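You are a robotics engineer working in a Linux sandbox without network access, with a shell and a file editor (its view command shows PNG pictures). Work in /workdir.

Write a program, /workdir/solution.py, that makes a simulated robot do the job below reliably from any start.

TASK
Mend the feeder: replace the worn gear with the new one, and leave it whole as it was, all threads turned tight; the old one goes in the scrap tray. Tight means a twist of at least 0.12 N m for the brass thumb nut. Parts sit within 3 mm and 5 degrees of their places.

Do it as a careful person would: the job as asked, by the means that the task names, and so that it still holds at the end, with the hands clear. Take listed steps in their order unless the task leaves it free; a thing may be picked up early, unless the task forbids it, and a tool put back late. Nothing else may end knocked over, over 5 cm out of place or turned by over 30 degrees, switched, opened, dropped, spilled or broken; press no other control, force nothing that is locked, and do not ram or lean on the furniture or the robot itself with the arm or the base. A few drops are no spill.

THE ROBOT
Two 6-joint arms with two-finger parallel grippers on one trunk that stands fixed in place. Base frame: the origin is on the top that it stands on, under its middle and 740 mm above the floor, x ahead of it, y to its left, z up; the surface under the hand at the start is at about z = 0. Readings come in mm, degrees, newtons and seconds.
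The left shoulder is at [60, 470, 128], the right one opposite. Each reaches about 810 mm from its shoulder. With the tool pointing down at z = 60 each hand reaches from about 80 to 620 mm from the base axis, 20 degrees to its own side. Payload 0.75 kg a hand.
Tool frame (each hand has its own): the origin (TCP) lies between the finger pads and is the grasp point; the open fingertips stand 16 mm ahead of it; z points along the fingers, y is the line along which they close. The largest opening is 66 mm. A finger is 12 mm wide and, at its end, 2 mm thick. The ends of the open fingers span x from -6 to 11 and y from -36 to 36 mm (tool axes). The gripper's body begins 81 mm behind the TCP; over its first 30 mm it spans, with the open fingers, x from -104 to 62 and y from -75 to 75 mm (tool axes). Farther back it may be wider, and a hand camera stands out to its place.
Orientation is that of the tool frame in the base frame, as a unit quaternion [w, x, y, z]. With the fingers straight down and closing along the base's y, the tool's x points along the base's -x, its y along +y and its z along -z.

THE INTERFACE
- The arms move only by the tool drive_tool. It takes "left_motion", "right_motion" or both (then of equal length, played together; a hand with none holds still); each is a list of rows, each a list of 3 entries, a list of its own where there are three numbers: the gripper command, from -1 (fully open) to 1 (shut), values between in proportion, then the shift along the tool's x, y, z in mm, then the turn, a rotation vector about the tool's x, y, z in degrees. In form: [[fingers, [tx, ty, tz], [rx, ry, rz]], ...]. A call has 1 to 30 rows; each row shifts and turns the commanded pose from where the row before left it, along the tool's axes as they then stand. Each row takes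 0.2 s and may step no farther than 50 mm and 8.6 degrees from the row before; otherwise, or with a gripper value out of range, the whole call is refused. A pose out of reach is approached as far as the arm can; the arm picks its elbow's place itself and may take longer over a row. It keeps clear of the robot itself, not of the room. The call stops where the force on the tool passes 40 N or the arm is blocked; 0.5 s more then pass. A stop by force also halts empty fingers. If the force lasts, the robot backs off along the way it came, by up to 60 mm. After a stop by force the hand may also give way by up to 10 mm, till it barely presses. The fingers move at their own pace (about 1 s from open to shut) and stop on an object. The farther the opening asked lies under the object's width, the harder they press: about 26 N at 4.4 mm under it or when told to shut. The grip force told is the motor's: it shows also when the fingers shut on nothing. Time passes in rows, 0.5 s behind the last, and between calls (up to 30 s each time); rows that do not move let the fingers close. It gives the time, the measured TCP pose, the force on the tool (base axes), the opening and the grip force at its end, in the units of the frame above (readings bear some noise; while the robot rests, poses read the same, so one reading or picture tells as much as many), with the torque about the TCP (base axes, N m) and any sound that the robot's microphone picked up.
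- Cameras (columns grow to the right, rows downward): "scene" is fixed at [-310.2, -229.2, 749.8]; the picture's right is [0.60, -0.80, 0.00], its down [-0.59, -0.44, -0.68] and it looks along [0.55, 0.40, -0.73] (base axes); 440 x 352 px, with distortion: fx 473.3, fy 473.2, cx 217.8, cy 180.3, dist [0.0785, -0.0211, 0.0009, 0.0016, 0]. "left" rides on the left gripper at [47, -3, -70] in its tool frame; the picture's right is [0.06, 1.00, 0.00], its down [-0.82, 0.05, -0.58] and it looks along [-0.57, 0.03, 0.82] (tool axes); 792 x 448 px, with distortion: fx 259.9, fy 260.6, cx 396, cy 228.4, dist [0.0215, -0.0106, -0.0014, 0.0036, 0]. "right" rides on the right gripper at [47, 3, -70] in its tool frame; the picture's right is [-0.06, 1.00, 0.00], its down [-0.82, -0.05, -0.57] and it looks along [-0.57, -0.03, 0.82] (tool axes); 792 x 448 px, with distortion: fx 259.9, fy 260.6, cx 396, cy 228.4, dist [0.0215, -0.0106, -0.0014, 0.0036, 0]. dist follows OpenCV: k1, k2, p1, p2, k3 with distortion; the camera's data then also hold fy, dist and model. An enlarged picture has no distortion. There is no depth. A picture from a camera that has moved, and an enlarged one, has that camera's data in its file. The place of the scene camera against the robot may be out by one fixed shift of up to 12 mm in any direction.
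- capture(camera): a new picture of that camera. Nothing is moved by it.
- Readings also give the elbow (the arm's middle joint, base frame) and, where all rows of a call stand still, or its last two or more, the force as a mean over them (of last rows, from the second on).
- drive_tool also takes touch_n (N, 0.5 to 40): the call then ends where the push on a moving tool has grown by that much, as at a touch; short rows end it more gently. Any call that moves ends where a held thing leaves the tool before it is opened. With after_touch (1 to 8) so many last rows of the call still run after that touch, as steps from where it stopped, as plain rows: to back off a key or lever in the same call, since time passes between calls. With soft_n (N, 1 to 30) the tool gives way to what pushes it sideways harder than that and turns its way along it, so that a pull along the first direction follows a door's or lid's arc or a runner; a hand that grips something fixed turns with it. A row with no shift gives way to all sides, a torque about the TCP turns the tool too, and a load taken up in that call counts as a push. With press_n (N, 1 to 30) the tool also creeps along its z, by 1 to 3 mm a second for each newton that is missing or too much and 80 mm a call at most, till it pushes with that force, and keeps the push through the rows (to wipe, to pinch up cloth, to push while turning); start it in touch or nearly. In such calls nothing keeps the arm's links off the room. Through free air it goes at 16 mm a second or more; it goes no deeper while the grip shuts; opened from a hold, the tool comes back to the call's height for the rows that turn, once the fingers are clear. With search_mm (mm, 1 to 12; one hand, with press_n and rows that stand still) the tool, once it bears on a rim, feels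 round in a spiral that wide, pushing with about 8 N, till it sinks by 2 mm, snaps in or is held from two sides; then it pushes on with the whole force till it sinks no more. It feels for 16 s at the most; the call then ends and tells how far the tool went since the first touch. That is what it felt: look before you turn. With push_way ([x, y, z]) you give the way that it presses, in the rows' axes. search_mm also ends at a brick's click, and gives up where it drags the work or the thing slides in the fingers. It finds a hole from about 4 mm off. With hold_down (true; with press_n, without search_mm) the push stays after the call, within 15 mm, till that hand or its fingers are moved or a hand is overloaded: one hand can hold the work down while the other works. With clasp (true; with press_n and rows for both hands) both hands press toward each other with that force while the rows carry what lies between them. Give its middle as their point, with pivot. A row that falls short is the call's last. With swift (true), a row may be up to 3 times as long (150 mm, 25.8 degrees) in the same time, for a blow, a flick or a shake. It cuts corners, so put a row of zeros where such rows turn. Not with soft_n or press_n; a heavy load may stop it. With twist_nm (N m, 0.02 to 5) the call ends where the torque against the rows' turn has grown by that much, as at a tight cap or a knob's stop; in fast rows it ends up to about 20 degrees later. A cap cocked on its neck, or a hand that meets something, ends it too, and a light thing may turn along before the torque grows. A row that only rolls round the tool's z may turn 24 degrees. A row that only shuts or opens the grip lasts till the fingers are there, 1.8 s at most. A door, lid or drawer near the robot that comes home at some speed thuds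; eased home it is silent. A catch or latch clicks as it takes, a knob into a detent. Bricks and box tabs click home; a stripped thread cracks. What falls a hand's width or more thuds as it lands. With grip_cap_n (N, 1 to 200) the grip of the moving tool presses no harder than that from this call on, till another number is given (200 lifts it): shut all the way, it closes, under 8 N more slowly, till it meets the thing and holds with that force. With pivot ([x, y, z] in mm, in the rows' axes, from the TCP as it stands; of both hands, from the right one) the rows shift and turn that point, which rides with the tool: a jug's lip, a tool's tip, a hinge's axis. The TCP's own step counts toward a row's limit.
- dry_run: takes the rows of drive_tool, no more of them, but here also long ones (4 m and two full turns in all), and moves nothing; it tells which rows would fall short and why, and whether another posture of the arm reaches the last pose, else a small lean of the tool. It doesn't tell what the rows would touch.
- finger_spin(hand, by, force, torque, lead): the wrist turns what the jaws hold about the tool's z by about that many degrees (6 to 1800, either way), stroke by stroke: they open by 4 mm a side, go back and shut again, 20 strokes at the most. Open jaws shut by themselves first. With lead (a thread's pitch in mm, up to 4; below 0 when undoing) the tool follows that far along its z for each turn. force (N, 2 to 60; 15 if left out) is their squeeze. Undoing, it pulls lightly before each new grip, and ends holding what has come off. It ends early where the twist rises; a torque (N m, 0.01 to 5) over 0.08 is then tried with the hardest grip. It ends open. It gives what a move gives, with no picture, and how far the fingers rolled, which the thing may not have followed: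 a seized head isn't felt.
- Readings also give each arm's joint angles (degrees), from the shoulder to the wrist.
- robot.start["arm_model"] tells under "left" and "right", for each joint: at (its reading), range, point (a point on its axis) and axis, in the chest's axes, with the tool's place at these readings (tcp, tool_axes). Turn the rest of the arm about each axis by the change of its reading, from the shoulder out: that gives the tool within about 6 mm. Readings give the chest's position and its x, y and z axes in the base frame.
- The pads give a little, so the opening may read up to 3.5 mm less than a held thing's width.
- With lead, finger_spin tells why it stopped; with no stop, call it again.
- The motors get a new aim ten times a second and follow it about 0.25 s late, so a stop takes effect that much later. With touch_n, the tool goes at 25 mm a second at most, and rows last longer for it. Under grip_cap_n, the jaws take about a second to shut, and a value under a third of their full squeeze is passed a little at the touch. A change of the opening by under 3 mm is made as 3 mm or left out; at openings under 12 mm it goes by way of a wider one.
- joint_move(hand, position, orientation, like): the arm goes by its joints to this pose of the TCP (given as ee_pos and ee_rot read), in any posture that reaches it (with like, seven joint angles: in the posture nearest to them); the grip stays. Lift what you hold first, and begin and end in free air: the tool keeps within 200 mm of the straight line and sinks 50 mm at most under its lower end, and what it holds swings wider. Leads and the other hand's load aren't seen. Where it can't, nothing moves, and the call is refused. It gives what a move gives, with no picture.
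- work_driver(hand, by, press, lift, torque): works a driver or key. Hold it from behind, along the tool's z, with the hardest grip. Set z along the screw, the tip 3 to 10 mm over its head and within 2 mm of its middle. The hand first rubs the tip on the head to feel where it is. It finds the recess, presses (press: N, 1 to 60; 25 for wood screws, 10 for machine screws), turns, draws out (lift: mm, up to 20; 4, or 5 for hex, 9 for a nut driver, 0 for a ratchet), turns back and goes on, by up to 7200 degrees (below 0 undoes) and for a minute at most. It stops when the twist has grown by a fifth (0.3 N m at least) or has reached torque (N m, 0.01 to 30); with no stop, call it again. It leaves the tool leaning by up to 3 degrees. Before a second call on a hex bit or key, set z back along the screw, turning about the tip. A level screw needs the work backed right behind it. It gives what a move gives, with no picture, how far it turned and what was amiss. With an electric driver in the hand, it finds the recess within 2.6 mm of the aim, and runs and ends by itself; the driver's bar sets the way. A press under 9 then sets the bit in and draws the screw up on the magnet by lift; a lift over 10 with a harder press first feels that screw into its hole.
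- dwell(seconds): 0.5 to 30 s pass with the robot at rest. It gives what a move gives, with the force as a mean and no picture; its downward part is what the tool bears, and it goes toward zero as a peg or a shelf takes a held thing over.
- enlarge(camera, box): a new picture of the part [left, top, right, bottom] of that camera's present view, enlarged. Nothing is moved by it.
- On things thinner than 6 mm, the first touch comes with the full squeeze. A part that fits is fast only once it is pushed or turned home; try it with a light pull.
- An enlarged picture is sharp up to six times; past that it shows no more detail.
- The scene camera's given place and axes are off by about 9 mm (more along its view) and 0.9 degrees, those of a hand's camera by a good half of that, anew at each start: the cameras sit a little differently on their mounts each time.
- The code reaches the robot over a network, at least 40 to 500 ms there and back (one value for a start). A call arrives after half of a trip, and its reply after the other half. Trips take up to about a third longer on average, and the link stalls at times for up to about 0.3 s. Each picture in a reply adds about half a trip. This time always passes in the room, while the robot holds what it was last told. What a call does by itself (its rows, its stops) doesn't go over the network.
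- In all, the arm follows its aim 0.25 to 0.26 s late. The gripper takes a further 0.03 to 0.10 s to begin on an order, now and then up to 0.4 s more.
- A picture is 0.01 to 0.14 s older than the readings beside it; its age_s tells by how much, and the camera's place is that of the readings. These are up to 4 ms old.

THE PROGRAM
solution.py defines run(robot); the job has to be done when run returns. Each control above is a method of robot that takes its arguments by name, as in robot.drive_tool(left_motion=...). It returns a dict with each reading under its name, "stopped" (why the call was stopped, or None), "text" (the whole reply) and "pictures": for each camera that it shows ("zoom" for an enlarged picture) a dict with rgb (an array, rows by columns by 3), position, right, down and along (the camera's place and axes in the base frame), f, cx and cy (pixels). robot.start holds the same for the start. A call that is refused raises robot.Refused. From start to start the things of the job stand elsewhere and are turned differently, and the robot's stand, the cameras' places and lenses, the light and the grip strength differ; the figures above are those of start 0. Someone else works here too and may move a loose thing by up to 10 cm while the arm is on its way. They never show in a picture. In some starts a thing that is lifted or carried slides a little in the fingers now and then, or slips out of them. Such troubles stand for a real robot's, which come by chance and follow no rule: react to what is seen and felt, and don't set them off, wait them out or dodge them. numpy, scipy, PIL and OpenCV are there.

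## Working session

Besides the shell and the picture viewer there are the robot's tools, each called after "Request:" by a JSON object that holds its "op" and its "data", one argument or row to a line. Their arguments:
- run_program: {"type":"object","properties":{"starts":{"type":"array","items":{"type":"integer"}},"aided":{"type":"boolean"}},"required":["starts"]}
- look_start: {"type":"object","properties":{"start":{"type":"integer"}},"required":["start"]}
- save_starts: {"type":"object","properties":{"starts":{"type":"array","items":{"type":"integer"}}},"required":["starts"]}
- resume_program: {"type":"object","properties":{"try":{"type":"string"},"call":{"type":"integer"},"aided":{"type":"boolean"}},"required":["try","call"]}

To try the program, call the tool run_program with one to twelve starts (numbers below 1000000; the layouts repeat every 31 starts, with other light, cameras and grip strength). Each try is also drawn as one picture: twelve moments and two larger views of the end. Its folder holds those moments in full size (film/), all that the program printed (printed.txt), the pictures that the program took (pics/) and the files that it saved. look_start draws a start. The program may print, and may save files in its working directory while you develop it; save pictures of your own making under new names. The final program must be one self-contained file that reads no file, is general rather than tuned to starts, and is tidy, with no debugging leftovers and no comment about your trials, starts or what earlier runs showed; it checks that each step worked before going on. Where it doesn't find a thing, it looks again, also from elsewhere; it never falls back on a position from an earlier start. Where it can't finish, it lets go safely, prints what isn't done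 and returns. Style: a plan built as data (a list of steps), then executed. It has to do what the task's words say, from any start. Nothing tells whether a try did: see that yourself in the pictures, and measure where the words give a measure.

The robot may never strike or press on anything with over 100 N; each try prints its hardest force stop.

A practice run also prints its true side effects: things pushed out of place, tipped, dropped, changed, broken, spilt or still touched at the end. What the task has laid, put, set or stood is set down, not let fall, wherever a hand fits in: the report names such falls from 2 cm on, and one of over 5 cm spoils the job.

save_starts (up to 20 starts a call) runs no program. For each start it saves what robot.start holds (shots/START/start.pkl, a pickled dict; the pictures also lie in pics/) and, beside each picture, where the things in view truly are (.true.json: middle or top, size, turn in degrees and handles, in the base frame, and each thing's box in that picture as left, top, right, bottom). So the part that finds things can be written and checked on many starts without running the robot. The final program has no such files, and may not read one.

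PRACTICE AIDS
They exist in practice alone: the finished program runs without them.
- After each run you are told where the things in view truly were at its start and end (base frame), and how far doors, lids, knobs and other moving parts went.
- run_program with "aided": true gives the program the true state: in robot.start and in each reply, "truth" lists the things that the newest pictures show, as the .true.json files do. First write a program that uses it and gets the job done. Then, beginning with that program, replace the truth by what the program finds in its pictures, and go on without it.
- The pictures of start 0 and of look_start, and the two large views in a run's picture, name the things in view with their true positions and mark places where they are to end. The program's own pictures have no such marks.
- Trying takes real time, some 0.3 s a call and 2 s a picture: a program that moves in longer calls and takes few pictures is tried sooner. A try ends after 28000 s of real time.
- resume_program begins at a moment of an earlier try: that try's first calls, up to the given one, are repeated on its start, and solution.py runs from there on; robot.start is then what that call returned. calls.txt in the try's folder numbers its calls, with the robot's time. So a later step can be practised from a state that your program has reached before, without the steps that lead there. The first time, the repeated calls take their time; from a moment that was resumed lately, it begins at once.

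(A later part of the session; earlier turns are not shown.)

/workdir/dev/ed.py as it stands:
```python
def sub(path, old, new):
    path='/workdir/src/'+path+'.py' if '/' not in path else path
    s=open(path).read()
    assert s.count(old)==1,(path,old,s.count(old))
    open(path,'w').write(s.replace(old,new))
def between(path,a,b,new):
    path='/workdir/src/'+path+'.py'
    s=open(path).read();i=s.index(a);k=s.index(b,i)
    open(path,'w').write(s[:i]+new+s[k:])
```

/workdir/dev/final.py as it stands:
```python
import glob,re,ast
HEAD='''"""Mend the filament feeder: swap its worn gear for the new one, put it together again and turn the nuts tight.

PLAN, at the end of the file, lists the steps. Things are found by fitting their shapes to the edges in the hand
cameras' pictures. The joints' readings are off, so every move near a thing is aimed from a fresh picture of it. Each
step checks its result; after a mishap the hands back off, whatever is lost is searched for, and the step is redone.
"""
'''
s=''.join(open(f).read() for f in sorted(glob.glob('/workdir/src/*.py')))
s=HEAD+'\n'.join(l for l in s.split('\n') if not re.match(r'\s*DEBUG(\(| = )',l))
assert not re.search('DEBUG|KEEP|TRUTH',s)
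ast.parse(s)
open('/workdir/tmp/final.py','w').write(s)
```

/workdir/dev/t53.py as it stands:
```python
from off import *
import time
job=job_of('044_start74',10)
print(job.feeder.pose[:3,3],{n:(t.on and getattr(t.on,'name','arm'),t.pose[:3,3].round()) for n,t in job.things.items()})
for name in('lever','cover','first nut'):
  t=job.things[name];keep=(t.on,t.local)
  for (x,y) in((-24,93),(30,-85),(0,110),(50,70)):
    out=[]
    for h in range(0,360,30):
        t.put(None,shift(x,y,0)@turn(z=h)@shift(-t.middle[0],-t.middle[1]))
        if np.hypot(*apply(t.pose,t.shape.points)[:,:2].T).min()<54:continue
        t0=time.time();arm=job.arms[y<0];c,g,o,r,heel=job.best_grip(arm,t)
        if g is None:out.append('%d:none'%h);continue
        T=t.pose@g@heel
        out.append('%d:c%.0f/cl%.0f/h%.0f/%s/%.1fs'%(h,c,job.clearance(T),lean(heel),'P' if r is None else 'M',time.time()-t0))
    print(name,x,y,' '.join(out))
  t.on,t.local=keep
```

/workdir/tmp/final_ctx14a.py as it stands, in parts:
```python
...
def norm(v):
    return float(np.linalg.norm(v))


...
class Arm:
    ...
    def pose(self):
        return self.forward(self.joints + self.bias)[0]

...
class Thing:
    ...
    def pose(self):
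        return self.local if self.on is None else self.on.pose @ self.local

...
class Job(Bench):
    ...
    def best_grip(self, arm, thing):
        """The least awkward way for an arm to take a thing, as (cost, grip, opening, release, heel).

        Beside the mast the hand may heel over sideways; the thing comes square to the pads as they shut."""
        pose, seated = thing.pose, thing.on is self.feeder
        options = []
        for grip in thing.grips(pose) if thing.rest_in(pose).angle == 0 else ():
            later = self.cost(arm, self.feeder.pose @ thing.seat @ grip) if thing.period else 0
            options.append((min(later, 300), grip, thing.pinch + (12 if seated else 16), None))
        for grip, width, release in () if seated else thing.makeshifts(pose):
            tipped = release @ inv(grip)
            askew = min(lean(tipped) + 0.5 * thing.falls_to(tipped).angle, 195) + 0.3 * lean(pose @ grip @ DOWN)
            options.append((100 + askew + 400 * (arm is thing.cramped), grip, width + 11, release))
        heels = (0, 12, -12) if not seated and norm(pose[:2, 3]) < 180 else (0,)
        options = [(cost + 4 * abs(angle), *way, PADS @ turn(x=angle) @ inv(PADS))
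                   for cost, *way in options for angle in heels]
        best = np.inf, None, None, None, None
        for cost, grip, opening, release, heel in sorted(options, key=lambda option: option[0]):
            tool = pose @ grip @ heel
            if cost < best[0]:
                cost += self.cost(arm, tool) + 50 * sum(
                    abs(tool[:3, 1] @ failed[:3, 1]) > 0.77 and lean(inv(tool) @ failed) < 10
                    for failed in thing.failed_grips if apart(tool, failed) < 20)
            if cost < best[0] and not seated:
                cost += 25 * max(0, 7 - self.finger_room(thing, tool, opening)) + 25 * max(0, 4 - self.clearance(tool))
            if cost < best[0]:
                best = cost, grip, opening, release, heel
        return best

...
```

Request:
{"op": "run_program", "data": {
  "starts": [121,124,133,134]
}}

```text
start 121: the program ran to its end; ended at 1134 s after 851 calls; force stops 0; side effects: none; picture: runs/069_start121/film.png
truly, at the start (base frame, mm): filament feeder middle [135.0, -25.0, 46.0], turned 126.0 degrees; new gear middle [102.0, -168.0, 16.0], turned -164.0 degrees; idler lever middle [134.0, -8.0, 68.0], turned 126.0 degrees; feeder cover middle [135.0, -25.0, 89.0], turned 126.0 degrees; brass thumb nut middle [156.0, -54.0, 93.0], turned 126.0 degrees; brass thumb nut middle [115.0, 3.0, 93.0], turned 126.0 degrees; spares board middle [126.0, -229.0, 8.0], turned 74.0 degrees; scrap tray middle [16.0, 193.0, 11.0], turned 77.0 degrees
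truly, at the end (base frame, mm): filament feeder middle [130.0, -30.0, 46.0], turned 113.0 degrees; idler lever middle [132.0, -13.0, 68.0], turned 113.0 degrees; feeder cover middle [130.0, -30.0, 89.0], turned 112.0 degrees; brass thumb nut middle [143.0, -63.0, 93.0], turned -178.0 degrees; brass thumb nut middle [116.0, 2.0, 93.0], turned -149.0 degrees; worn gear middle [15.0, 198.0, 11.0], turned 172.0 degrees; scrap tray top [16.0, 193.0, 4.0], turned 77.0 degrees; spares board middle [126.0, -229.0, 8.0], turned 74.0 degrees; scrap tray middle [16.0, 193.0, 11.0], turned 77.0 degrees
0 forced heel None
1134 mended

start 124: the program ran to its end; ended at 1132 s after 883 calls; force stops 0; side effects: none; picture: runs/069_start124/film.png
truly, at the start (base frame, mm): filament feeder middle [137.0, 63.0, 46.0], turned -133.0 degrees; new gear middle [195.0, 219.0, 7.0], turned -144.0 degrees; idler lever middle [120.0, 58.0, 68.0], turned -133.0 degrees; feeder cover middle [137.0, 63.0, 89.0], turned -133.0 degrees; brass thumb nut middle [161.0, 88.0, 93.0], turned -133.0 degrees; brass thumb nut middle [113.0, 37.0, 93.0], turned -133.0 degrees; scrap tray top [149.0, -116.0, 4.0], turned -88.0 degrees; feeder leaflet middle [392.0, 122.0, 133.0], turned -108.0 degrees; scrap tray middle [149.0, -116.0, 11.0], turned -88.0 degrees; spares board middle [77.0, 272.0, 8.0], turned -100.0 degrees
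truly, at the end (base frame, mm): filament feeder middle [129.0, 71.0, 46.0], turned -138.0 degrees; idler lever middle [112.0, 67.0, 68.0], turned -138.0 degrees; feeder cover middle [129.0, 71.0, 89.0], turned -138.0 degrees; brass thumb nut middle [155.0, 94.0, 93.0], turned 3.0 degrees; brass thumb nut middle [103.0, 47.0, 93.0], turned -80.0 degrees; worn gear middle [149.0, -117.0, 11.0], turned 152.0 degrees; scrap tray top [150.0, -115.0, 4.0], turned -88.0 degrees; spares board middle [77.0, 272.0, 8.0], turned -100.0 degrees; feeder leaflet middle [392.0, 122.0, 133.0], turned -108.0 degrees; scrap tray middle [150.0, -115.0, 11.0], turned -88.0 degrees
0 forced heel None
1132 mended

start 133: the program ran to its end; ended at 1242 s after 951 calls; force stops 0; side effects: none; picture: runs/069_start133/film.png
truly, at the start (base frame, mm): filament feeder middle [140.0, 45.0, 46.0], turned 52.0 degrees; new gear middle [50.0, -155.0, 16.0], turned 154.0 degrees; idler lever middle [156.0, 51.0, 68.0], turned 52.0 degrees; feeder cover middle [140.0, 45.0, 89.0], turned 52.0 degrees; brass thumb nut middle [118.0, 18.0, 93.0], turned 52.0 degrees; brass thumb nut middle [161.0, 72.0, 93.0], turned 52.0 degrees; worn gear middle [140.0, 45.0, 65.0], turned 52.0 degrees; scrap tray top [73.0, 203.0, 4.0], turned 93.0 degrees
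truly, at the end (base frame, mm): filament feeder middle [127.0, 50.0, 46.0], turned 60.0 degrees; new gear middle [127.0, 50.0, 65.0], turned -176.0 degrees; idler lever middle [142.0, 59.0, 68.0], turned 60.0 degrees; feeder cover middle [127.0, 50.0, 89.0], turned 60.0 degrees; brass thumb nut middle [110.0, 20.0, 93.0], turned 155.0 degrees; brass thumb nut middle [144.0, 81.0, 93.0], turned 144.0 degrees; worn gear middle [80.0, 203.0, 11.0], turned 2.0 degrees; scrap tray top [80.0, 201.0, 4.0], turned 93.0 degrees; scrap tray middle [80.0, 201.0, 11.0], turned 93.0 degrees; spares board middle [118.0, -166.0, 8.0], turned 106.0 degrees
0 forced heel (12, -12)
553 Trouble: the worn gear is not to be seen.
1242 mended

start 134: the program ran to its end; ended at 1402 s after 836 calls; force stops 0; side effects: none; picture: runs/069_start134/film.png
truly, at the start (base frame, mm): filament feeder middle [217.0, 39.0, 46.0], turned -107.0 degrees; new gear middle [153.0, 242.0, 16.0], turned 98.0 degrees; idler lever middle [204.0, 27.0, 68.0], turned -107.0 degrees; feeder cover middle [217.0, 39.0, 89.0], turned -107.0 degrees; brass thumb nut middle [227.0, 72.0, 93.0], turned -107.0 degrees; brass thumb nut middle [206.0, 5.0, 93.0], turned -107.0 degrees; scrap tray top [123.0, -131.0, 4.0], turned -83.0 degrees; feeder leaflet middle [422.0, 171.0, 133.0], turned -82.0 degrees; spares board middle [92.0, 232.0, 8.0], turned -78.0 degrees; scrap tray middle [123.0, -131.0, 11.0], turned -83.0 degrees
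truly, at the end (base frame, mm): filament feeder middle [215.0, 42.0, 46.0], turned -106.0 degrees; idler lever middle [203.0, 31.0, 68.0], turned -107.0 degrees; feeder cover middle [216.0, 42.0, 89.0], turned -107.0 degrees; brass thumb nut middle [225.0, 76.0, 93.0], turned -132.0 degrees; brass thumb nut middle [205.0, 9.0, 93.0], turned -130.0 degrees; worn gear middle [121.0, -134.0, 11.0], turned 157.0 degrees; scrap tray top [123.0, -131.0, 4.0], turned -83.0 degrees; spares board middle [92.0, 232.0, 8.0], turned -78.0 degrees; feeder leaflet middle [422.0, 171.0, 133.0], turned -82.0 degrees; scrap tray middle [123.0, -131.0, 11.0], turned -83.0 degrees
0 forced heel (12, -12)
1402 mended
```

```bash
cd /workdir; cp tmp/final_065.py solution.py
```

```text
(no output)
```

```bash
cd /workdir; uptime; nproc; ps aux --sort=-%cpu | head -5 | cut -c1-150; for s in 133 134; do grep -A14 "grip cost" runs/069_start$s/debug.txt | grep -E "grip cost|take |opening|in hand|!!" | cut -c1-150 | tail -32; done; grep -B12 "!! Trouble" runs/069_start133/debug.txt | cut -c1-170; ls -la --time-style=full-iso runs/069_start*/printed.txt runs/069_start*/debug.txt runs/069_start*/pics/0[0-1]*zoom.png | cut -c30-; cp tmp/final_ctx14a.py solution.py; cmp solution.py tmp/final.py
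```

```text
 11:28:24 up 22:08,  0 users,  load average: 0.11, 0.16, 0.21
2
USER       PID %CPU %MEM    VSZ   RSS TTY      STAT START   TIME COMMAND
root         1  0.6  0.3  67748 15428 ?        S<Ll Dec25   8:26 /process_api --firecracker-init --addr 0.0.0.0:2024 --max-ws-buffer-size 32768 --bloc
root     19781  0.4  0.0      0     0 ?        I    Dec25   4:32 [kdamond.0]
root        51  0.1  0.0      0     0 ?        S    Dec25   1:58 [kswapd0]
510   in hand lever 0.87 [-0.2  -0.    0.31 -0.03 -0.19 -0.07] #93
520   grip cost 2.48 slant 0.02 rest 0 to False room 3.70
533   take worn gear [-0.34  0.32 -0.07 -0.26  0.    0.27] -1.40
534   opening 14.90
538   in hand worn gear 0.84 [-0.01  0.09 -0.47  0.   -0.56 -0.  ] #98
543   in hand worn gear 0.89 [-0.05 -0.02 -0.03  0.05 -0.25  0.  ] #100
553 !! Trouble: the worn gear is not to be seen.
603   grip cost 48.33 slant 12.00 rest 0 to False room 8.98
624   take new gear [ 0.71  0.42  1.36  0.5   0.07 -0.11] -5.50
626   opening 14.90
628   in hand new gear 0.80 [-0.59  0.01 -2.01 -0.57  2.35 -0.01] #113
639   in hand new gear 0.75 [-0.02  0.    0.09 -0.05  0.09  0.  ] #116
661   grip cost 99.65 slant 12.00 rest 0 to False room 17.02
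678   take lever [-0.18 -0.1  -0.92  0.37  0.58 -0.07] -3.50
679   opening 11.20
682   in hand lever 0.84 [-0.67 -0.12 -1.12  0.33 -0.57  0.24] #124
690   in hand lever 0.90 [ 0.02  0.06 -0.25  0.07  0.13  0.03] #127
744   grip cost 50.62 slant 12.00 rest 0 to False room 13.50
758   take cover [-1.01  1.22 -1.01 -0.04  0.09  0.48] 29.30
760   opening 14.60
762   in hand cover 0.58 [-2.15 -0.17 -1.3   0.12 -0.32  0.03] #141
771   in hand cover 0.88 [ 0.68  0.04 -1.16  0.24  0.54  0.18] #144
785   grip cost 49.78 slant 12.00 rest 0 to False room 9.55
804   take first nut [-0.33 -0.18  1.03 -0.02 -0.31 -0.12] -3.70
805   opening 24.50
807   in hand first nut 0.36 [-0.02  0.24  0.06 -0.25  0.03  0.  ] #152
818   in hand first nut 0.36 [-0.03  0.06  0.04 -0.11 -0.36  0.  ] #155
949   grip cost 48.23 slant 12.00 rest 0 to False room 9.57
966   take second nut [ 0.24  0.54  0.41 -0.55  0.19 -0.01] -0.90
967   opening 24.20
969   in hand second nut 0.38 [-0.96 -0.07  0.42  0.27  0.73 -0.  ] #179
982   in hand second nut 0.43 [-0.09 -0.05  0.25  0.05 -1.86 -0.01] #182
542   in hand lever 0.91 [-0.3   0.21  0.52  0.03  0.08 -1.42] #68
548   in hand lever 0.90 [-0.2   0.11  0.31  0.11 -0.31 -0.18] #69
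566   grip cost 4.45 slant 0.00 rest 0 to False room 3.70
593   take worn gear [-0.47  0.64  0.7  -0.33  0.07  0.34] 1.00
594   opening 15.00
598   in hand worn gear 0.86 [ 0.04  0.01 -0.73 -0.22 -0.03  0.  ] #74
607   in hand worn gear 0.77 [-0.18 -0.01  0.19 -0.13 -0.2   0.  ] #76
620   grip cost 48.36 slant 12.00 rest 0 to False room 9.38
646   take new gear [-0.11 -0.9   0.88 -0.67 -0.    0.04] -1.20
648   opening 15.00
650   in hand new gear 0.79 [-0.32  0.03 -1.81  0.26 -0.37 -0.  ] #81
660   in hand new gear 0.80 [-0.01  0.01  0.    0.01  0.02  0.  ] #84
691   grip cost 51.15 slant 12.00 rest 0 to False room 17.01
709   take lever [-0.38 -0.11 -0.05 -0.63 -0.12  0.03] -1.50
710   opening 11.50
713   in hand lever 0.81 [-0.36  0.31  0.06  0.25 -1.73 -0.61] #92
723   in hand lever 0.79 [-0.06  0.09  0.01  0.25  0.64 -0.2 ] #95
800   grip cost 51.07 slant 12.00 rest 0 to False room 13.26
816   take cover [ 0.54  0.84 -0.4  -0.06  0.3   0.16] 7.70
818   opening 14.40
821   in hand cover 0.73 [ 0.22  0.37 -2.12 -0.13 -1.02 -0.26] #111
830   in hand cover 0.77 [-0.11 -0.06  0.05  0.05  0.01 -0.07] #114
859   grip cost 53.95 slant 12.00 rest 0 to False room 9.57
879   take first nut [-0.09 -0.64  0.35 -0.72  0.11 -0.02] -0.70
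881   opening 24.30
884   in hand first nut 0.43 [ 0.58  0.26  0.01  0.07 -0.6   0.  ] #122
894   in hand first nut 0.36 [ 0.15 -0.01 -0.81  0.01  3.42  0.  ] #125
1069   grip cost 57.37 slant 12.00 rest 0 to False room 6.72
1088   take second nut [-0.53 -0.1  -0.42  0.15 -0.05 -0.26] -2.50
1090   opening 24.30
1092   in hand second nut 0.40 [  1.53  -0.46   0.67  -0.06 -20.19  -0.01] #151
1106   in hand second nut 0.40 [ 0.16  0.07 -0.16  0.01 -9.82  0.02] #154
528   feeder 0 0.91 [-0.48 -0.04  0.21  0.22  0.07  0.06] at [124.15  41.9    0.22] #97
533   take worn gear [-0.34  0.32 -0.07 -0.26  0.    0.27] -1.40
534   opening 14.90
538   in hand worn gear 0.84 [-0.01  0.09 -0.47  0.   -0.56 -0.  ] #98
541   scrap tray 25 1.00 [-1.55 -0.36 -0.08 -0.06  0.2  -0.02] at [ 66.55 197.46   0.38] #99
543   in hand worn gear 0.89 [-0.05 -0.02 -0.03  0.05 -0.25  0.  ] #100
547     lower [ 67.8  195.45  26.82] 3.60
548     lower [ 67.77 194.46  24.33] 16.00
548     lower [ 67.62 193.65  21.93] 16.00
549     lower [ 67.86 192.94  19.93] 22.30
549   down worn gear [ 67.97 196.1   -1.4 ] 0.86
553   worn gear 5 0.10 [-5.4   2.05  1.06  0.   -0.05  0.07] at [ 73.38 193.7   -0.08] #101
553 !! Trouble: the worn gear is not to be seen.
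07 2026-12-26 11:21:03.227550345 +0000 runs/069_start121/debug.txt
82 1970-01-01 00:00:00.000000000 +0000 runs/069_start121/pics/009_zoom.png
98 1970-01-01 00:00:00.000000000 +0000 runs/069_start121/pics/019_zoom.png
31 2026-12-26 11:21:03.231550345 +0000 runs/069_start121/printed.txt
78 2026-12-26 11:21:34.735548930 +0000 runs/069_start124/debug.txt
16 1970-01-01 00:00:00.000000000 +0000 runs/069_start124/pics/009_zoom.png
11 1970-01-01 00:00:00.000000000 +0000 runs/069_start124/pics/019_zoom.png
31 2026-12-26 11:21:34.739548930 +0000 runs/069_start124/printed.txt
44 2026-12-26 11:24:18.451541578 +0000 runs/069_start133/debug.txt
95 1970-01-01 00:00:00.000000000 +0000 runs/069_start133/pics/008_zoom.png
53 1970-01-01 00:00:00.000000000 +0000 runs/069_start133/pics/019_zoom.png
82 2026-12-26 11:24:18.451541578 +0000 runs/069_start133/printed.txt
74 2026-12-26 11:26:52.787534647 +0000 runs/069_start134/debug.txt
75 1970-01-01 00:00:00.000000000 +0000 runs/069_start134/pics/009_zoom.png
03 1970-01-01 00:00:00.000000000 +0000 runs/069_start134/pics/019_zoom.png
36 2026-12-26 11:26:52.787534647 +0000 runs/069_start134/printed.txt
```

```bash
cd /workdir; PYTHONPATH=dev python3 - <<'E'
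from ed import *
sub('g_job','heels = (0, 12, -12) if not seated and norm(pose[:2, 3]) < 180 else (0,)','heels = (0, 12, -12) if thing.period and not seated and norm(pose[:2, 3]) < 180 else (0,)')
sub('g_job','Beside the mast the hand may heel over sideways; the thing comes square to the pads as they shut.','Beside the mast the hand may heel over sideways; a flat-sided thing comes square to the pads as they shut.')
E
python3 dev/final.py; python3 dev/lint.py tmp/final.py; cp tmp/final.py solution.py; cp tmp/final.py tmp/final_070.py; diff tmp/final_ctx14a.py solution.py; grep -nE "DEBUG|KEEP|TRUTH|open\(|pickle|truth" solution.py; (cd dev; python3 t53.py | cut -c1-160 | sed -n '2p;6p;10,13p'); python3 -c "import solution"
```

```text
undefined names []
unused defs []
unused names ['_']
attrs set, never read []
attrs unknown ['Refused', 'drive_tool', 'enlarge']
long []
1674c1674
<         Beside the mast the hand may heel over sideways; the thing comes square to the pads as they shut."""
---
>         Beside the mast the hand may heel over sideways; a flat-sided thing comes square to the pads as they shut."""
1684c1684
<         heels = (0, 12, -12) if not seated and norm(pose[:2, 3]) < 180 else (0,)
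---
>         heels = (0, 12, -12) if thing.period and not seated and norm(pose[:2, 3]) < 180 else (0,)
lever -24 93 0:c84/cl6/h0/P/0.1s 30:c101/cl6/h12/P/0.1s 60:c205/cl6/h12/M/0.7s 90:c150/cl9/h0/M/0.4s 120:c109/cl22/h0/M/0.3s 150:c114/cl24/h0/M/0.3s 180:c170/cl
cover -24 93 0:c104/cl5/h12/P/0.1s 30:c139/cl13/h0/M/0.3s 60:c115/cl22/h0/M/0.2s 150:c189/cl3/h0/M/0.4s 180:c185/cl13/h12/M/0.4s 210:c139/cl13/h0/M/0.3s 240:c11
first nut -24 93 0:c118/cl21/h0/M/0.8s 30:c118/cl21/h0/M/0.9s 60:c118/cl21/h0/M/0.7s 90:c118/cl21/h0/M/0.8s 120:c118/cl21/h0/M/0.7s 150:c118/cl21/h0/M/0.8s 180:
first nut 30 -85 0:c63/cl5/h0/P/0.2s 30:c63/cl5/h0/P/0.2s 60:c63/cl5/h0/P/0.2s 90:c63/cl5/h0/P/0.2s 120:c63/cl5/h0/P/0.2s 150:c63/cl5/h0/P/0.2s 180:c63/cl5/h0/P
first nut 0 110 0:c30/cl14/h0/P/0.2s 30:c30/cl14/h0/P/0.2s 60:c30/cl14/h0/P/0.2s 90:c30/cl14/h0/P/0.2s 120:c30/cl14/h0/P/0.2s 150:c30/cl14/h0/P/0.2s 180:c30/cl1
first nut 50 70 0:c112/cl23/h0/M/1.0s 30:c112/cl23/h0/M/1.0s 60:c112/cl23/h0/M/0.9s 90:c112/cl23/h0/M/0.9s 120:c112/cl23/h0/M/0.9s 150:c112/cl23/h0/M/1.0s 180:c
```

Request:
{"op": "run_program", "data": {
  "starts": [135,136,137,138,139,140,141,142,143,144,145,146]
}}

```text
start 135: the program ran to its end; ended at 1044 s after 709 calls; force stops 0; side effects: none; picture: runs/070_start135/film.png
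truly, at the start (base frame, mm): filament feeder middle [161.0, 48.0, 46.0], turned -22.0 degrees; new gear middle [172.0, 332.0, 16.0], turned 104.0 degrees; idler lever middle [172.0, 34.0, 68.0], turned -22.0 degrees; feeder cover middle [161.0, 48.0, 89.0], turned -22.0 degrees; brass thumb nut middle [129.0, 61.0, 93.0], turned -22.0 degrees; brass thumb nut middle [194.0, 34.0, 93.0], turned -22.0 degrees; scrap tray top [133.0, -155.0, 4.0], turned -94.0 degrees; feeder leaflet middle [409.0, 133.0, 133.0], turned -74.0 degrees; scrap tray middle [133.0, -155.0, 11.0], turned -94.0 degrees; spares board middle [135.0, 265.0, 8.0], turned -72.0 degrees
truly, at the end (base frame, mm): filament feeder middle [159.0, 48.0, 46.0], turned -15.0 degrees; idler lever middle [171.0, 35.0, 68.0], turned -14.0 degrees; feeder cover middle [158.0, 48.0, 89.0], turned -15.0 degrees; brass thumb nut middle [125.0, 57.0, 93.0], turned 33.0 degrees; brass thumb nut middle [193.0, 39.0, 93.0], turned 89.0 degrees; worn gear middle [134.0, -155.0, 11.0], turned -3.0 degrees; scrap tray top [133.0, -154.0, 4.0], turned -94.0 degrees; spares board middle [135.0, 265.0, 8.0], turned -72.0 degrees; scrap tray middle [133.0, -154.0, 11.0], turned -94.0 degrees; feeder leaflet middle [409.0, 133.0, 133.0], turned -74.0 degrees
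The feeder is mended.

start 136: the program ran to its end; ended at 1184 s after 706 calls; force stops 0; side effects: none; picture: runs/070_start136/film.png
truly, at the start (base frame, mm): filament feeder middle [209.0, 31.0, 46.0], turned -63.0 degrees; new gear middle [138.0, 230.0, 16.0], turned 102.0 degrees; idler lever middle [208.0, 14.0, 68.0], turned -63.0 degrees; feeder cover middle [209.0, 31.0, 89.0], turned -63.0 degrees; brass thumb nut middle [193.0, 62.0, 93.0], turned -63.0 degrees; brass thumb nut middle [225.0, 0.0, 93.0], turned -63.0 degrees; worn gear middle [209.0, 31.0, 65.0], turned -63.0 degrees; scrap tray top [167.0, -121.0, 4.0], turned -71.0 degrees; feeder leaflet middle [396.0, 133.0, 133.0], turned -89.0 degrees; scrap tray middle [167.0, -121.0, 11.0], turned -71.0 degrees; spares board middle [154.0, 252.0, 8.0], turned -126.0 degrees
truly, at the end (base frame, mm): filament feeder middle [210.0, 35.0, 46.0], turned -56.0 degrees; new gear middle [210.0, 34.0, 65.0], turned 15.0 degrees; idler lever middle [211.0, 17.0, 68.0], turned -56.0 degrees; feeder cover middle [210.0, 34.0, 89.0], turned -56.0 degrees; brass thumb nut middle [191.0, 64.0, 93.0], turned 48.0 degrees; brass thumb nut middle [229.0, 6.0, 93.0], turned 34.0 degrees; worn gear middle [166.0, -124.0, 11.0], turned -11.0 degrees; scrap tray top [167.0, -121.0, 4.0], turned -71.0 degrees; spares board middle [154.0, 252.0, 8.0], turned -126.0 degrees; feeder leaflet middle [396.0, 133.0, 133.0], turned -89.0 degrees; scrap tray middle [167.0, -121.0, 11.0], turned -71.0 degrees
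Trouble: the second nut slipped out of the fingers.
The feeder is mended.

start 137: the program ran to its end; ended at 1391 s after 821 calls; force stops 0; side effects: none; picture: runs/070_start137/film.png
truly, at the start (base frame, mm): filament feeder middle [130.0, -53.0, 46.0], turned -13.0 degrees; new gear middle [195.0, 209.0, 16.0], turned 23.0 degrees; idler lever middle [143.0, -66.0, 68.0], turned -13.0 degrees; feeder cover middle [130.0, -53.0, 89.0], turned -13.0 degrees; brass thumb nut middle [96.0, -46.0, 93.0], turned -13.0 degrees; brass thumb nut middle [164.0, -61.0, 93.0], turned -13.0 degrees; worn gear middle [130.0, -53.0, 65.0], turned -13.0 degrees; scrap tray top [157.0, -241.0, 4.0], turned -105.0 degrees; scrap tray middle [157.0, -241.0, 11.0], turned -105.0 degrees; spares board middle [122.0, 227.0, 8.0], turned -61.0 degrees; feeder leaflet middle [393.0, -27.0, 133.0], turned -86.0 degrees
truly, at the end (base frame, mm): filament feeder middle [131.0, -48.0, 46.0], turned -13.0 degrees; new gear middle [131.0, -48.0, 65.0], turned -26.0 degrees; idler lever middle [144.0, -60.0, 68.0], turned -13.0 degrees; feeder cover middle [130.0, -48.0, 89.0], turned -13.0 degrees; brass thumb nut middle [97.0, -40.0, 93.0], turned -171.0 degrees; brass thumb nut middle [165.0, -56.0, 93.0], turned 64.0 degrees; worn gear middle [154.0, -240.0, 11.0], turned -13.0 degrees; scrap tray top [157.0, -240.0, 4.0], turned -105.0 degrees; scrap tray middle [157.0, -240.0, 11.0], turned -105.0 degrees; spares board middle [122.0, 227.0, 8.0], turned -61.0 degrees
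The feeder is mended.

start 138: the program ran to its end; ended at 1088 s after 702 calls; force stops 0; side effects: none; picture: runs/070_start138/film.png
truly, at the start (base frame, mm): filament feeder middle [229.0, 40.0, 46.0], turned -75.0 degrees; new gear middle [92.0, 264.0, 16.0], turned -122.0 degrees; idler lever middle [224.0, 23.0, 68.0], turned -75.0 degrees; feeder cover middle [229.0, 40.0, 89.0], turned -75.0 degrees; brass thumb nut middle [220.0, 74.0, 93.0], turned -75.0 degrees; brass thumb nut middle [238.0, 6.0, 93.0], turned -75.0 degrees; worn gear middle [229.0, 40.0, 65.0], turned -75.0 degrees; scrap tray top [143.0, -154.0, 4.0], turned -51.0 degrees; feeder leaflet middle [412.0, 64.0, 133.0], turned -92.0 degrees; scrap tray middle [143.0, -154.0, 11.0], turned -51.0 degrees; spares board middle [166.0, 222.0, 8.0], turned -69.0 degrees
truly, at the end (base frame, mm): filament feeder middle [226.0, 38.0, 46.0], turned -79.0 degrees; new gear middle [225.0, 38.0, 65.0], turned -22.0 degrees; idler lever middle [220.0, 21.0, 68.0], turned -79.0 degrees; feeder cover middle [225.0, 38.0, 89.0], turned -79.0 degrees; brass thumb nut middle [219.0, 72.0, 93.0], turned -50.0 degrees; brass thumb nut middle [233.0, 3.0, 93.0], turned -17.0 degrees; worn gear middle [134.0, -156.0, 11.0], turned -21.0 degrees; scrap tray top [136.0, -152.0, 4.0], turned -51.0 degrees; spares board middle [166.0, 222.0, 8.0], turned -69.0 degrees; scrap tray middle [136.0, -152.0, 11.0], turned -51.0 degrees
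Trouble: the second nut slipped out of the fingers.
Trouble: the worn gear is not to be seen.
The feeder is mended.

start 139: the program ran to its end; ended at 1151 s after 864 calls; force stops 0; side effects: none; picture: runs/070_start139/film.png
truly, at the start (base frame, mm): filament feeder middle [123.0, 21.0, 46.0], turned 65.0 degrees; new gear middle [98.0, -160.0, 16.0], turned -1.0 degrees; idler lever middle [137.0, 31.0, 68.0], turned 65.0 degrees; feeder cover middle [123.0, 21.0, 89.0], turned 65.0 degrees; brass thumb nut middle [108.0, -11.0, 93.0], turned 65.0 degrees; brass thumb nut middle [137.0, 53.0, 93.0], turned 65.0 degrees; worn gear middle [123.0, 21.0, 65.0], turned 65.0 degrees; scrap tray top [18.0, 196.0, 4.0], turned 100.0 degrees; scrap tray middle [18.0, 196.0, 11.0], turned 100.0 degrees
truly, at the end (base frame, mm): filament feeder middle [121.0, 25.0, 46.0], turned 72.0 degrees; idler lever middle [134.0, 36.0, 68.0], turned 72.0 degrees; feeder cover middle [121.0, 24.0, 89.0], turned 72.0 degrees; brass thumb nut middle [110.0, -9.0, 93.0], turned -77.0 degrees; brass thumb nut middle [132.0, 58.0, 93.0], turned -98.0 degrees; worn gear middle [17.0, 198.0, 11.0], turned -21.0 degrees; scrap tray top [18.0, 196.0, 4.0], turned 100.0 degrees; scrap tray middle [18.0, 196.0, 11.0], turned 100.0 degrees; spares board middle [37.0, -184.0, 8.0], turned 65.0 degrees
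The feeder is mended.

start 140: the program ran to its end; ended at 1152 s after 755 calls; force stops 0; side effects: none; picture: runs/070_start140/film.png
truly, at the start (base frame, mm): filament feeder middle [141.0, -54.0, 46.0], turned -130.0 degrees; new gear middle [193.0, 275.0, 16.0], turned -64.0 degrees; idler lever middle [124.0, -59.0, 68.0], turned -130.0 degrees; feeder cover middle [141.0, -54.0, 89.0], turned -130.0 degrees; brass thumb nut middle [163.0, -27.0, 93.0], turned -130.0 degrees; brass thumb nut middle [118.0, -80.0, 93.0], turned -130.0 degrees; scrap tray top [136.0, -244.0, 4.0], turned -110.0 degrees; scrap tray middle [136.0, -244.0, 11.0], turned -110.0 degrees; spares board middle [151.0, 233.0, 8.0], turned -82.0 degrees
truly, at the end (base frame, mm): filament feeder middle [135.0, -51.0, 46.0], turned -140.0 degrees; idler lever middle [118.0, -53.0, 68.0], turned -142.0 degrees; feeder cover middle [135.0, -51.0, 89.0], turned -140.0 degrees; brass thumb nut middle [162.0, -28.0, 93.0], turned -33.0 degrees; brass thumb nut middle [108.0, -73.0, 93.0], turned 9.0 degrees; worn gear middle [134.0, -249.0, 11.0], turned -20.0 degrees; scrap tray top [136.0, -244.0, 4.0], turned -110.0 degrees; scrap tray middle [136.0, -244.0, 11.0], turned -110.0 degrees; spares board middle [151.0, 233.0, 8.0], turned -82.0 degrees
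The feeder is mended.

start 141: the program ran to its end; ended at 1103 s after 734 calls; force stops 0; side effects: none; picture: runs/070_start141/film.png
truly, at the start (base frame, mm): filament feeder middle [209.0, -55.0, 46.0], turned 122.0 degrees; new gear middle [142.0, -254.0, 16.0], turned -51.0 degrees; idler lever middle [209.0, -38.0, 68.0], turned 122.0 degrees; feeder cover middle [209.0, -55.0, 89.0], turned 122.0 degrees; brass thumb nut middle [227.0, -85.0, 93.0], turned 122.0 degrees; brass thumb nut middle [190.0, -26.0, 93.0], turned 122.0 degrees; scrap tray top [132.0, 168.0, 4.0], turned 59.0 degrees; scrap tray middle [132.0, 168.0, 11.0], turned 59.0 degrees; spares board middle [172.0, -288.0, 8.0], turned 99.0 degrees
truly, at the end (base frame, mm): filament feeder middle [186.0, -64.0, 46.0], turned 128.0 degrees; new gear middle [186.0, -64.0, 65.0], turned -73.0 degrees; idler lever middle [184.0, -46.0, 68.0], turned 129.0 degrees; feeder cover middle [187.0, -64.0, 89.0], turned 129.0 degrees; brass thumb nut middle [208.0, -92.0, 93.0], turned 149.0 degrees; brass thumb nut middle [165.0, -37.0, 93.0], turned -178.0 degrees; worn gear middle [131.0, 171.0, 11.0], turned -151.0 degrees; scrap tray top [132.0, 168.0, 4.0], turned 59.0 degrees; spares board middle [172.0, -288.0, 8.0], turned 99.0 degrees; scrap tray middle [132.0, 168.0, 11.0], turned 59.0 degrees
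The feeder is mended.

start 142: the program ran to its end; ended at 984 s after 658 calls; force stops 0; side effects: none; picture: runs/070_start142/film.png
truly, at the start (base frame, mm): filament feeder middle [200.0, 104.0, 46.0], turned -147.0 degrees; new gear middle [121.0, 287.0, 16.0], turned -143.0 degrees; idler lever middle [183.0, 103.0, 68.0], turned -147.0 degrees; feeder cover middle [200.0, 104.0, 89.0], turned -147.0 degrees; brass thumb nut middle [229.0, 123.0, 93.0], turned -147.0 degrees; brass thumb nut middle [171.0, 84.0, 93.0], turned -147.0 degrees; scrap tray top [184.0, -128.0, 4.0], turned -84.0 degrees; feeder leaflet middle [423.0, 178.0, 133.0], turned -98.0 degrees; scrap tray middle [184.0, -128.0, 11.0], turned -84.0 degrees; spares board middle [161.0, 301.0, 8.0], turned -60.0 degrees
truly, at the end (base frame, mm): filament feeder middle [193.0, 112.0, 46.0], turned -149.0 degrees; idler lever middle [175.0, 112.0, 68.0], turned -148.0 degrees; feeder cover middle [192.0, 112.0, 89.0], turned -149.0 degrees; brass thumb nut middle [223.0, 130.0, 93.0], turned -47.0 degrees; brass thumb nut middle [163.0, 94.0, 93.0], turned -20.0 degrees; worn gear middle [183.0, -131.0, 11.0], turned -20.0 degrees; scrap tray top [184.0, -127.0, 4.0], turned -84.0 degrees; spares board middle [161.0, 301.0, 8.0], turned -60.0 degrees; feeder leaflet middle [423.0, 178.0, 133.0], turned -98.0 degrees; scrap tray middle [184.0, -127.0, 11.0], turned -84.0 degrees
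Trouble: the first nut is not to be seen.
The feeder is mended.

start 143: the program ran to its end; ended at 1141 s after 734 calls; force stops 0; side effects: none; picture: runs/070_start143/film.png
truly, at the start (base frame, mm): filament feeder middle [155.0, -37.0, 46.0], turned -88.0 degrees; new gear middle [70.0, 239.0, 16.0], turned -67.0 degrees; idler lever middle [146.0, -52.0, 68.0], turned -88.0 degrees; feeder cover middle [155.0, -37.0, 89.0], turned -88.0 degrees; brass thumb nut middle [154.0, -2.0, 93.0], turned -88.0 degrees; brass thumb nut middle [156.0, -72.0, 93.0], turned -88.0 degrees; worn gear middle [155.0, -37.0, 65.0], turned -88.0 degrees; feeder leaflet middle [370.0, 12.0, 133.0], turned -86.0 degrees; scrap tray middle [189.0, -236.0, 11.0], turned -80.0 degrees; spares board middle [109.0, 240.0, 8.0], turned -102.0 degrees
truly, at the end (base frame, mm): filament feeder middle [153.0, -36.0, 46.0], turned -91.0 degrees; new gear middle [153.0, -36.0, 65.0], turned 24.0 degrees; idler lever middle [144.0, -51.0, 68.0], turned -92.0 degrees; feeder cover middle [152.0, -36.0, 89.0], turned -91.0 degrees; brass thumb nut middle [153.0, -1.0, 93.0], turned 10.0 degrees; brass thumb nut middle [152.0, -71.0, 93.0], turned -27.0 degrees; worn gear middle [190.0, -234.0, 11.0], turned -21.0 degrees; scrap tray top [190.0, -235.0, 4.0], turned -80.0 degrees; scrap tray middle [190.0, -235.0, 11.0], turned -80.0 degrees; spares board middle [109.0, 240.0, 8.0], turned -102.0 degrees
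Trouble: the lever slipped out of the fingers.
The feeder is mended.

start 144: the program ran to its end; ended at 1303 s after 800 calls; force stops 0; side effects: none; picture: runs/070_start144/film.png
truly, at the start (base frame, mm): filament feeder middle [158.0, 38.0, 46.0], turned -80.0 degrees; new gear middle [105.0, 214.0, 16.0], turned -99.0 degrees; idler lever middle [152.0, 22.0, 68.0], turned -80.0 degrees; feeder cover middle [158.0, 38.0, 89.0], turned -80.0 degrees; brass thumb nut middle [152.0, 73.0, 93.0], turned -80.0 degrees; brass thumb nut middle [164.0, 4.0, 93.0], turned -80.0 degrees; worn gear middle [158.0, 38.0, 65.0], turned -80.0 degrees; feeder leaflet middle [405.0, 161.0, 133.0], turned -88.0 degrees; spares board middle [183.0, 264.0, 8.0], turned -108.0 degrees; scrap tray middle [130.0, -152.0, 11.0], turned -63.0 degrees
truly, at the end (base frame, mm): filament feeder middle [158.0, 36.0, 46.0], turned -87.0 degrees; new gear middle [158.0, 36.0, 65.0], turned -6.0 degrees; idler lever middle [150.0, 21.0, 68.0], turned -87.0 degrees; feeder cover middle [159.0, 35.0, 89.0], turned -87.0 degrees; brass thumb nut middle [157.0, 71.0, 93.0], turned -102.0 degrees; brass thumb nut middle [160.0, 1.0, 93.0], turned -42.0 degrees; worn gear middle [131.0, -154.0, 11.0], turned 2.0 degrees; scrap tray top [130.0, -152.0, 4.0], turned -63.0 degrees; spares board middle [183.0, 264.0, 8.0], turned -108.0 degrees; feeder leaflet middle [405.0, 161.0, 133.0], turned -88.0 degrees; scrap tray middle [130.0, -152.0, 11.0], turned -63.0 degrees
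Trouble: the lever is not to be seen.
Trouble: the cover is not to be seen.
The feeder is mended.

start 145: the program ran to its end; ended at 971 s after 637 calls; force stops 0; side effects: none; picture: runs/070_start145/film.png
truly, at the start (base frame, mm): filament feeder middle [184.0, 25.0, 46.0], turned -127.0 degrees; new gear middle [154.0, 332.0, 7.0], turned 107.0 degrees; idler lever middle [167.0, 19.0, 68.0], turned -127.0 degrees; feeder cover middle [184.0, 25.0, 89.0], turned -127.0 degrees; brass thumb nut middle [205.0, 53.0, 93.0], turned -127.0 degrees; brass thumb nut middle [163.0, -3.0, 93.0], turned -127.0 degrees; scrap tray top [195.0, -128.0, 4.0], turned -95.0 degrees; feeder leaflet middle [397.0, -32.0, 133.0], turned -94.0 degrees; scrap tray middle [195.0, -128.0, 11.0], turned -95.0 degrees; spares board middle [109.0, 203.0, 8.0], turned -80.0 degrees
truly, at the end (base frame, mm): filament feeder middle [184.0, 29.0, 46.0], turned -119.0 degrees; idler lever middle [169.0, 20.0, 68.0], turned -119.0 degrees; feeder cover middle [184.0, 29.0, 89.0], turned -119.0 degrees; brass thumb nut middle [201.0, 60.0, 93.0], turned -40.0 degrees; brass thumb nut middle [168.0, -2.0, 93.0], turned -24.0 degrees; worn gear middle [196.0, -133.0, 11.0], turned 139.0 degrees; scrap tray top [195.0, -128.0, 4.0], turned -95.0 degrees; spares board middle [109.0, 203.0, 8.0], turned -80.0 degrees; scrap tray middle [195.0, -128.0, 11.0], turned -95.0 degrees
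The feeder is mended.

start 146: the program ran to its end; ended at 1386 s after 1131 calls; force stops 0; side effects: none; picture: runs/070_start146/film.png
truly, at the start (base frame, mm): filament feeder middle [117.0, 7.0, 46.0], turned 97.0 degrees; new gear middle [41.0, -201.0, 16.0], turned 173.0 degrees; idler lever middle [124.0, 23.0, 68.0], turned 97.0 degrees; feeder cover middle [117.0, 7.0, 89.0], turned 97.0 degrees; brass thumb nut middle [122.0, -28.0, 93.0], turned 97.0 degrees; brass thumb nut middle [113.0, 42.0, 93.0], turned 97.0 degrees; scrap tray top [11.0, 152.0, 4.0], turned 65.0 degrees; spares board middle [38.0, -235.0, 8.0], turned 56.0 degrees; scrap tray middle [11.0, 152.0, 11.0], turned 65.0 degrees
truly, at the end (base frame, mm): filament feeder middle [118.0, 8.0, 46.0], turned 95.0 degrees; idler lever middle [125.0, 23.0, 68.0], turned 95.0 degrees; feeder cover middle [118.0, 7.0, 89.0], turned 95.0 degrees; brass thumb nut middle [121.0, -27.0, 93.0], turned -70.0 degrees; brass thumb nut middle [115.0, 42.0, 93.0], turned 177.0 degrees; worn gear middle [13.0, 156.0, 11.0], turned -23.0 degrees; scrap tray top [11.0, 152.0, 4.0], turned 65.0 degrees; spares board middle [38.0, -235.0, 8.0], turned 56.0 degrees; scrap tray middle [11.0, 152.0, 11.0], turned 65.0 degrees
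The feeder is mended.
```

```bash
cd /workdir; cmp solution.py tmp/final_070.py && cmp solution.py runs/070_start135/solution.py && echo same; python3 - <<'E'
import glob,cv2,numpy as np,json
rows=[]
for s in range(135,147):
    fs=sorted(glob.glob(f'runs/070_start{s}/pics/*_zoom.png'),key=lambda f:int(f.split('/')[-1].split('_')[0]))
    # pictures with much teal in them show the feeder; take those between the gear's fitting and the cover's
    teal=[]
    for f in fs:
        im=cv2.imread(f);h=cv2.cvtColor(cv2.resize(im,(198,112)),cv2.COLOR_BGR2HSV)
        t=((h[...,0]>75)&(h[...,0]<100)&(h[...,1]>90)).mean();teal.append(t)
    n=len(fs);cand=[i for i in range(int(.40*n),int(.72*n)) if teal[i]>.03]
    pick=[cand[int(k*(len(cand)-1))] for k in(.3,.45,.6,.72,.85)]+[max(i for i in range(n) if teal[i]>.02)]
    ims=[]
    for i in pick:
        im=cv2.imread(fs[i]);im=(255*(im/255.)**0.75).astype(np.uint8);im=cv2.resize(im,(300,170),interpolation=cv2.INTER_AREA)
        cv2.putText(im,f'{s}:{fs[i].split("/")[-1][:4]}',(4,14),0,.45,(0,255,255),1);ims.append(im)
    rows.append(np.hstack(ims))
cv2.imwrite('tmp/m.png',np.vstack([rows[s-135] for s in(135,139,140,142,145,146)]))
ends=[cv2.imread(f'runs/070_start{s}/film.png')[600:,:640] for s in range(135,147)]
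ends=[cv2.resize(e,(480,300),interpolation=cv2.INTER_AREA) for e in ends]
cv2.imwrite('tmp/m2.png',np.vstack([np.hstack(ends[i:i+4]) for i in(0,4,8)]))
E
```

```text
same
```

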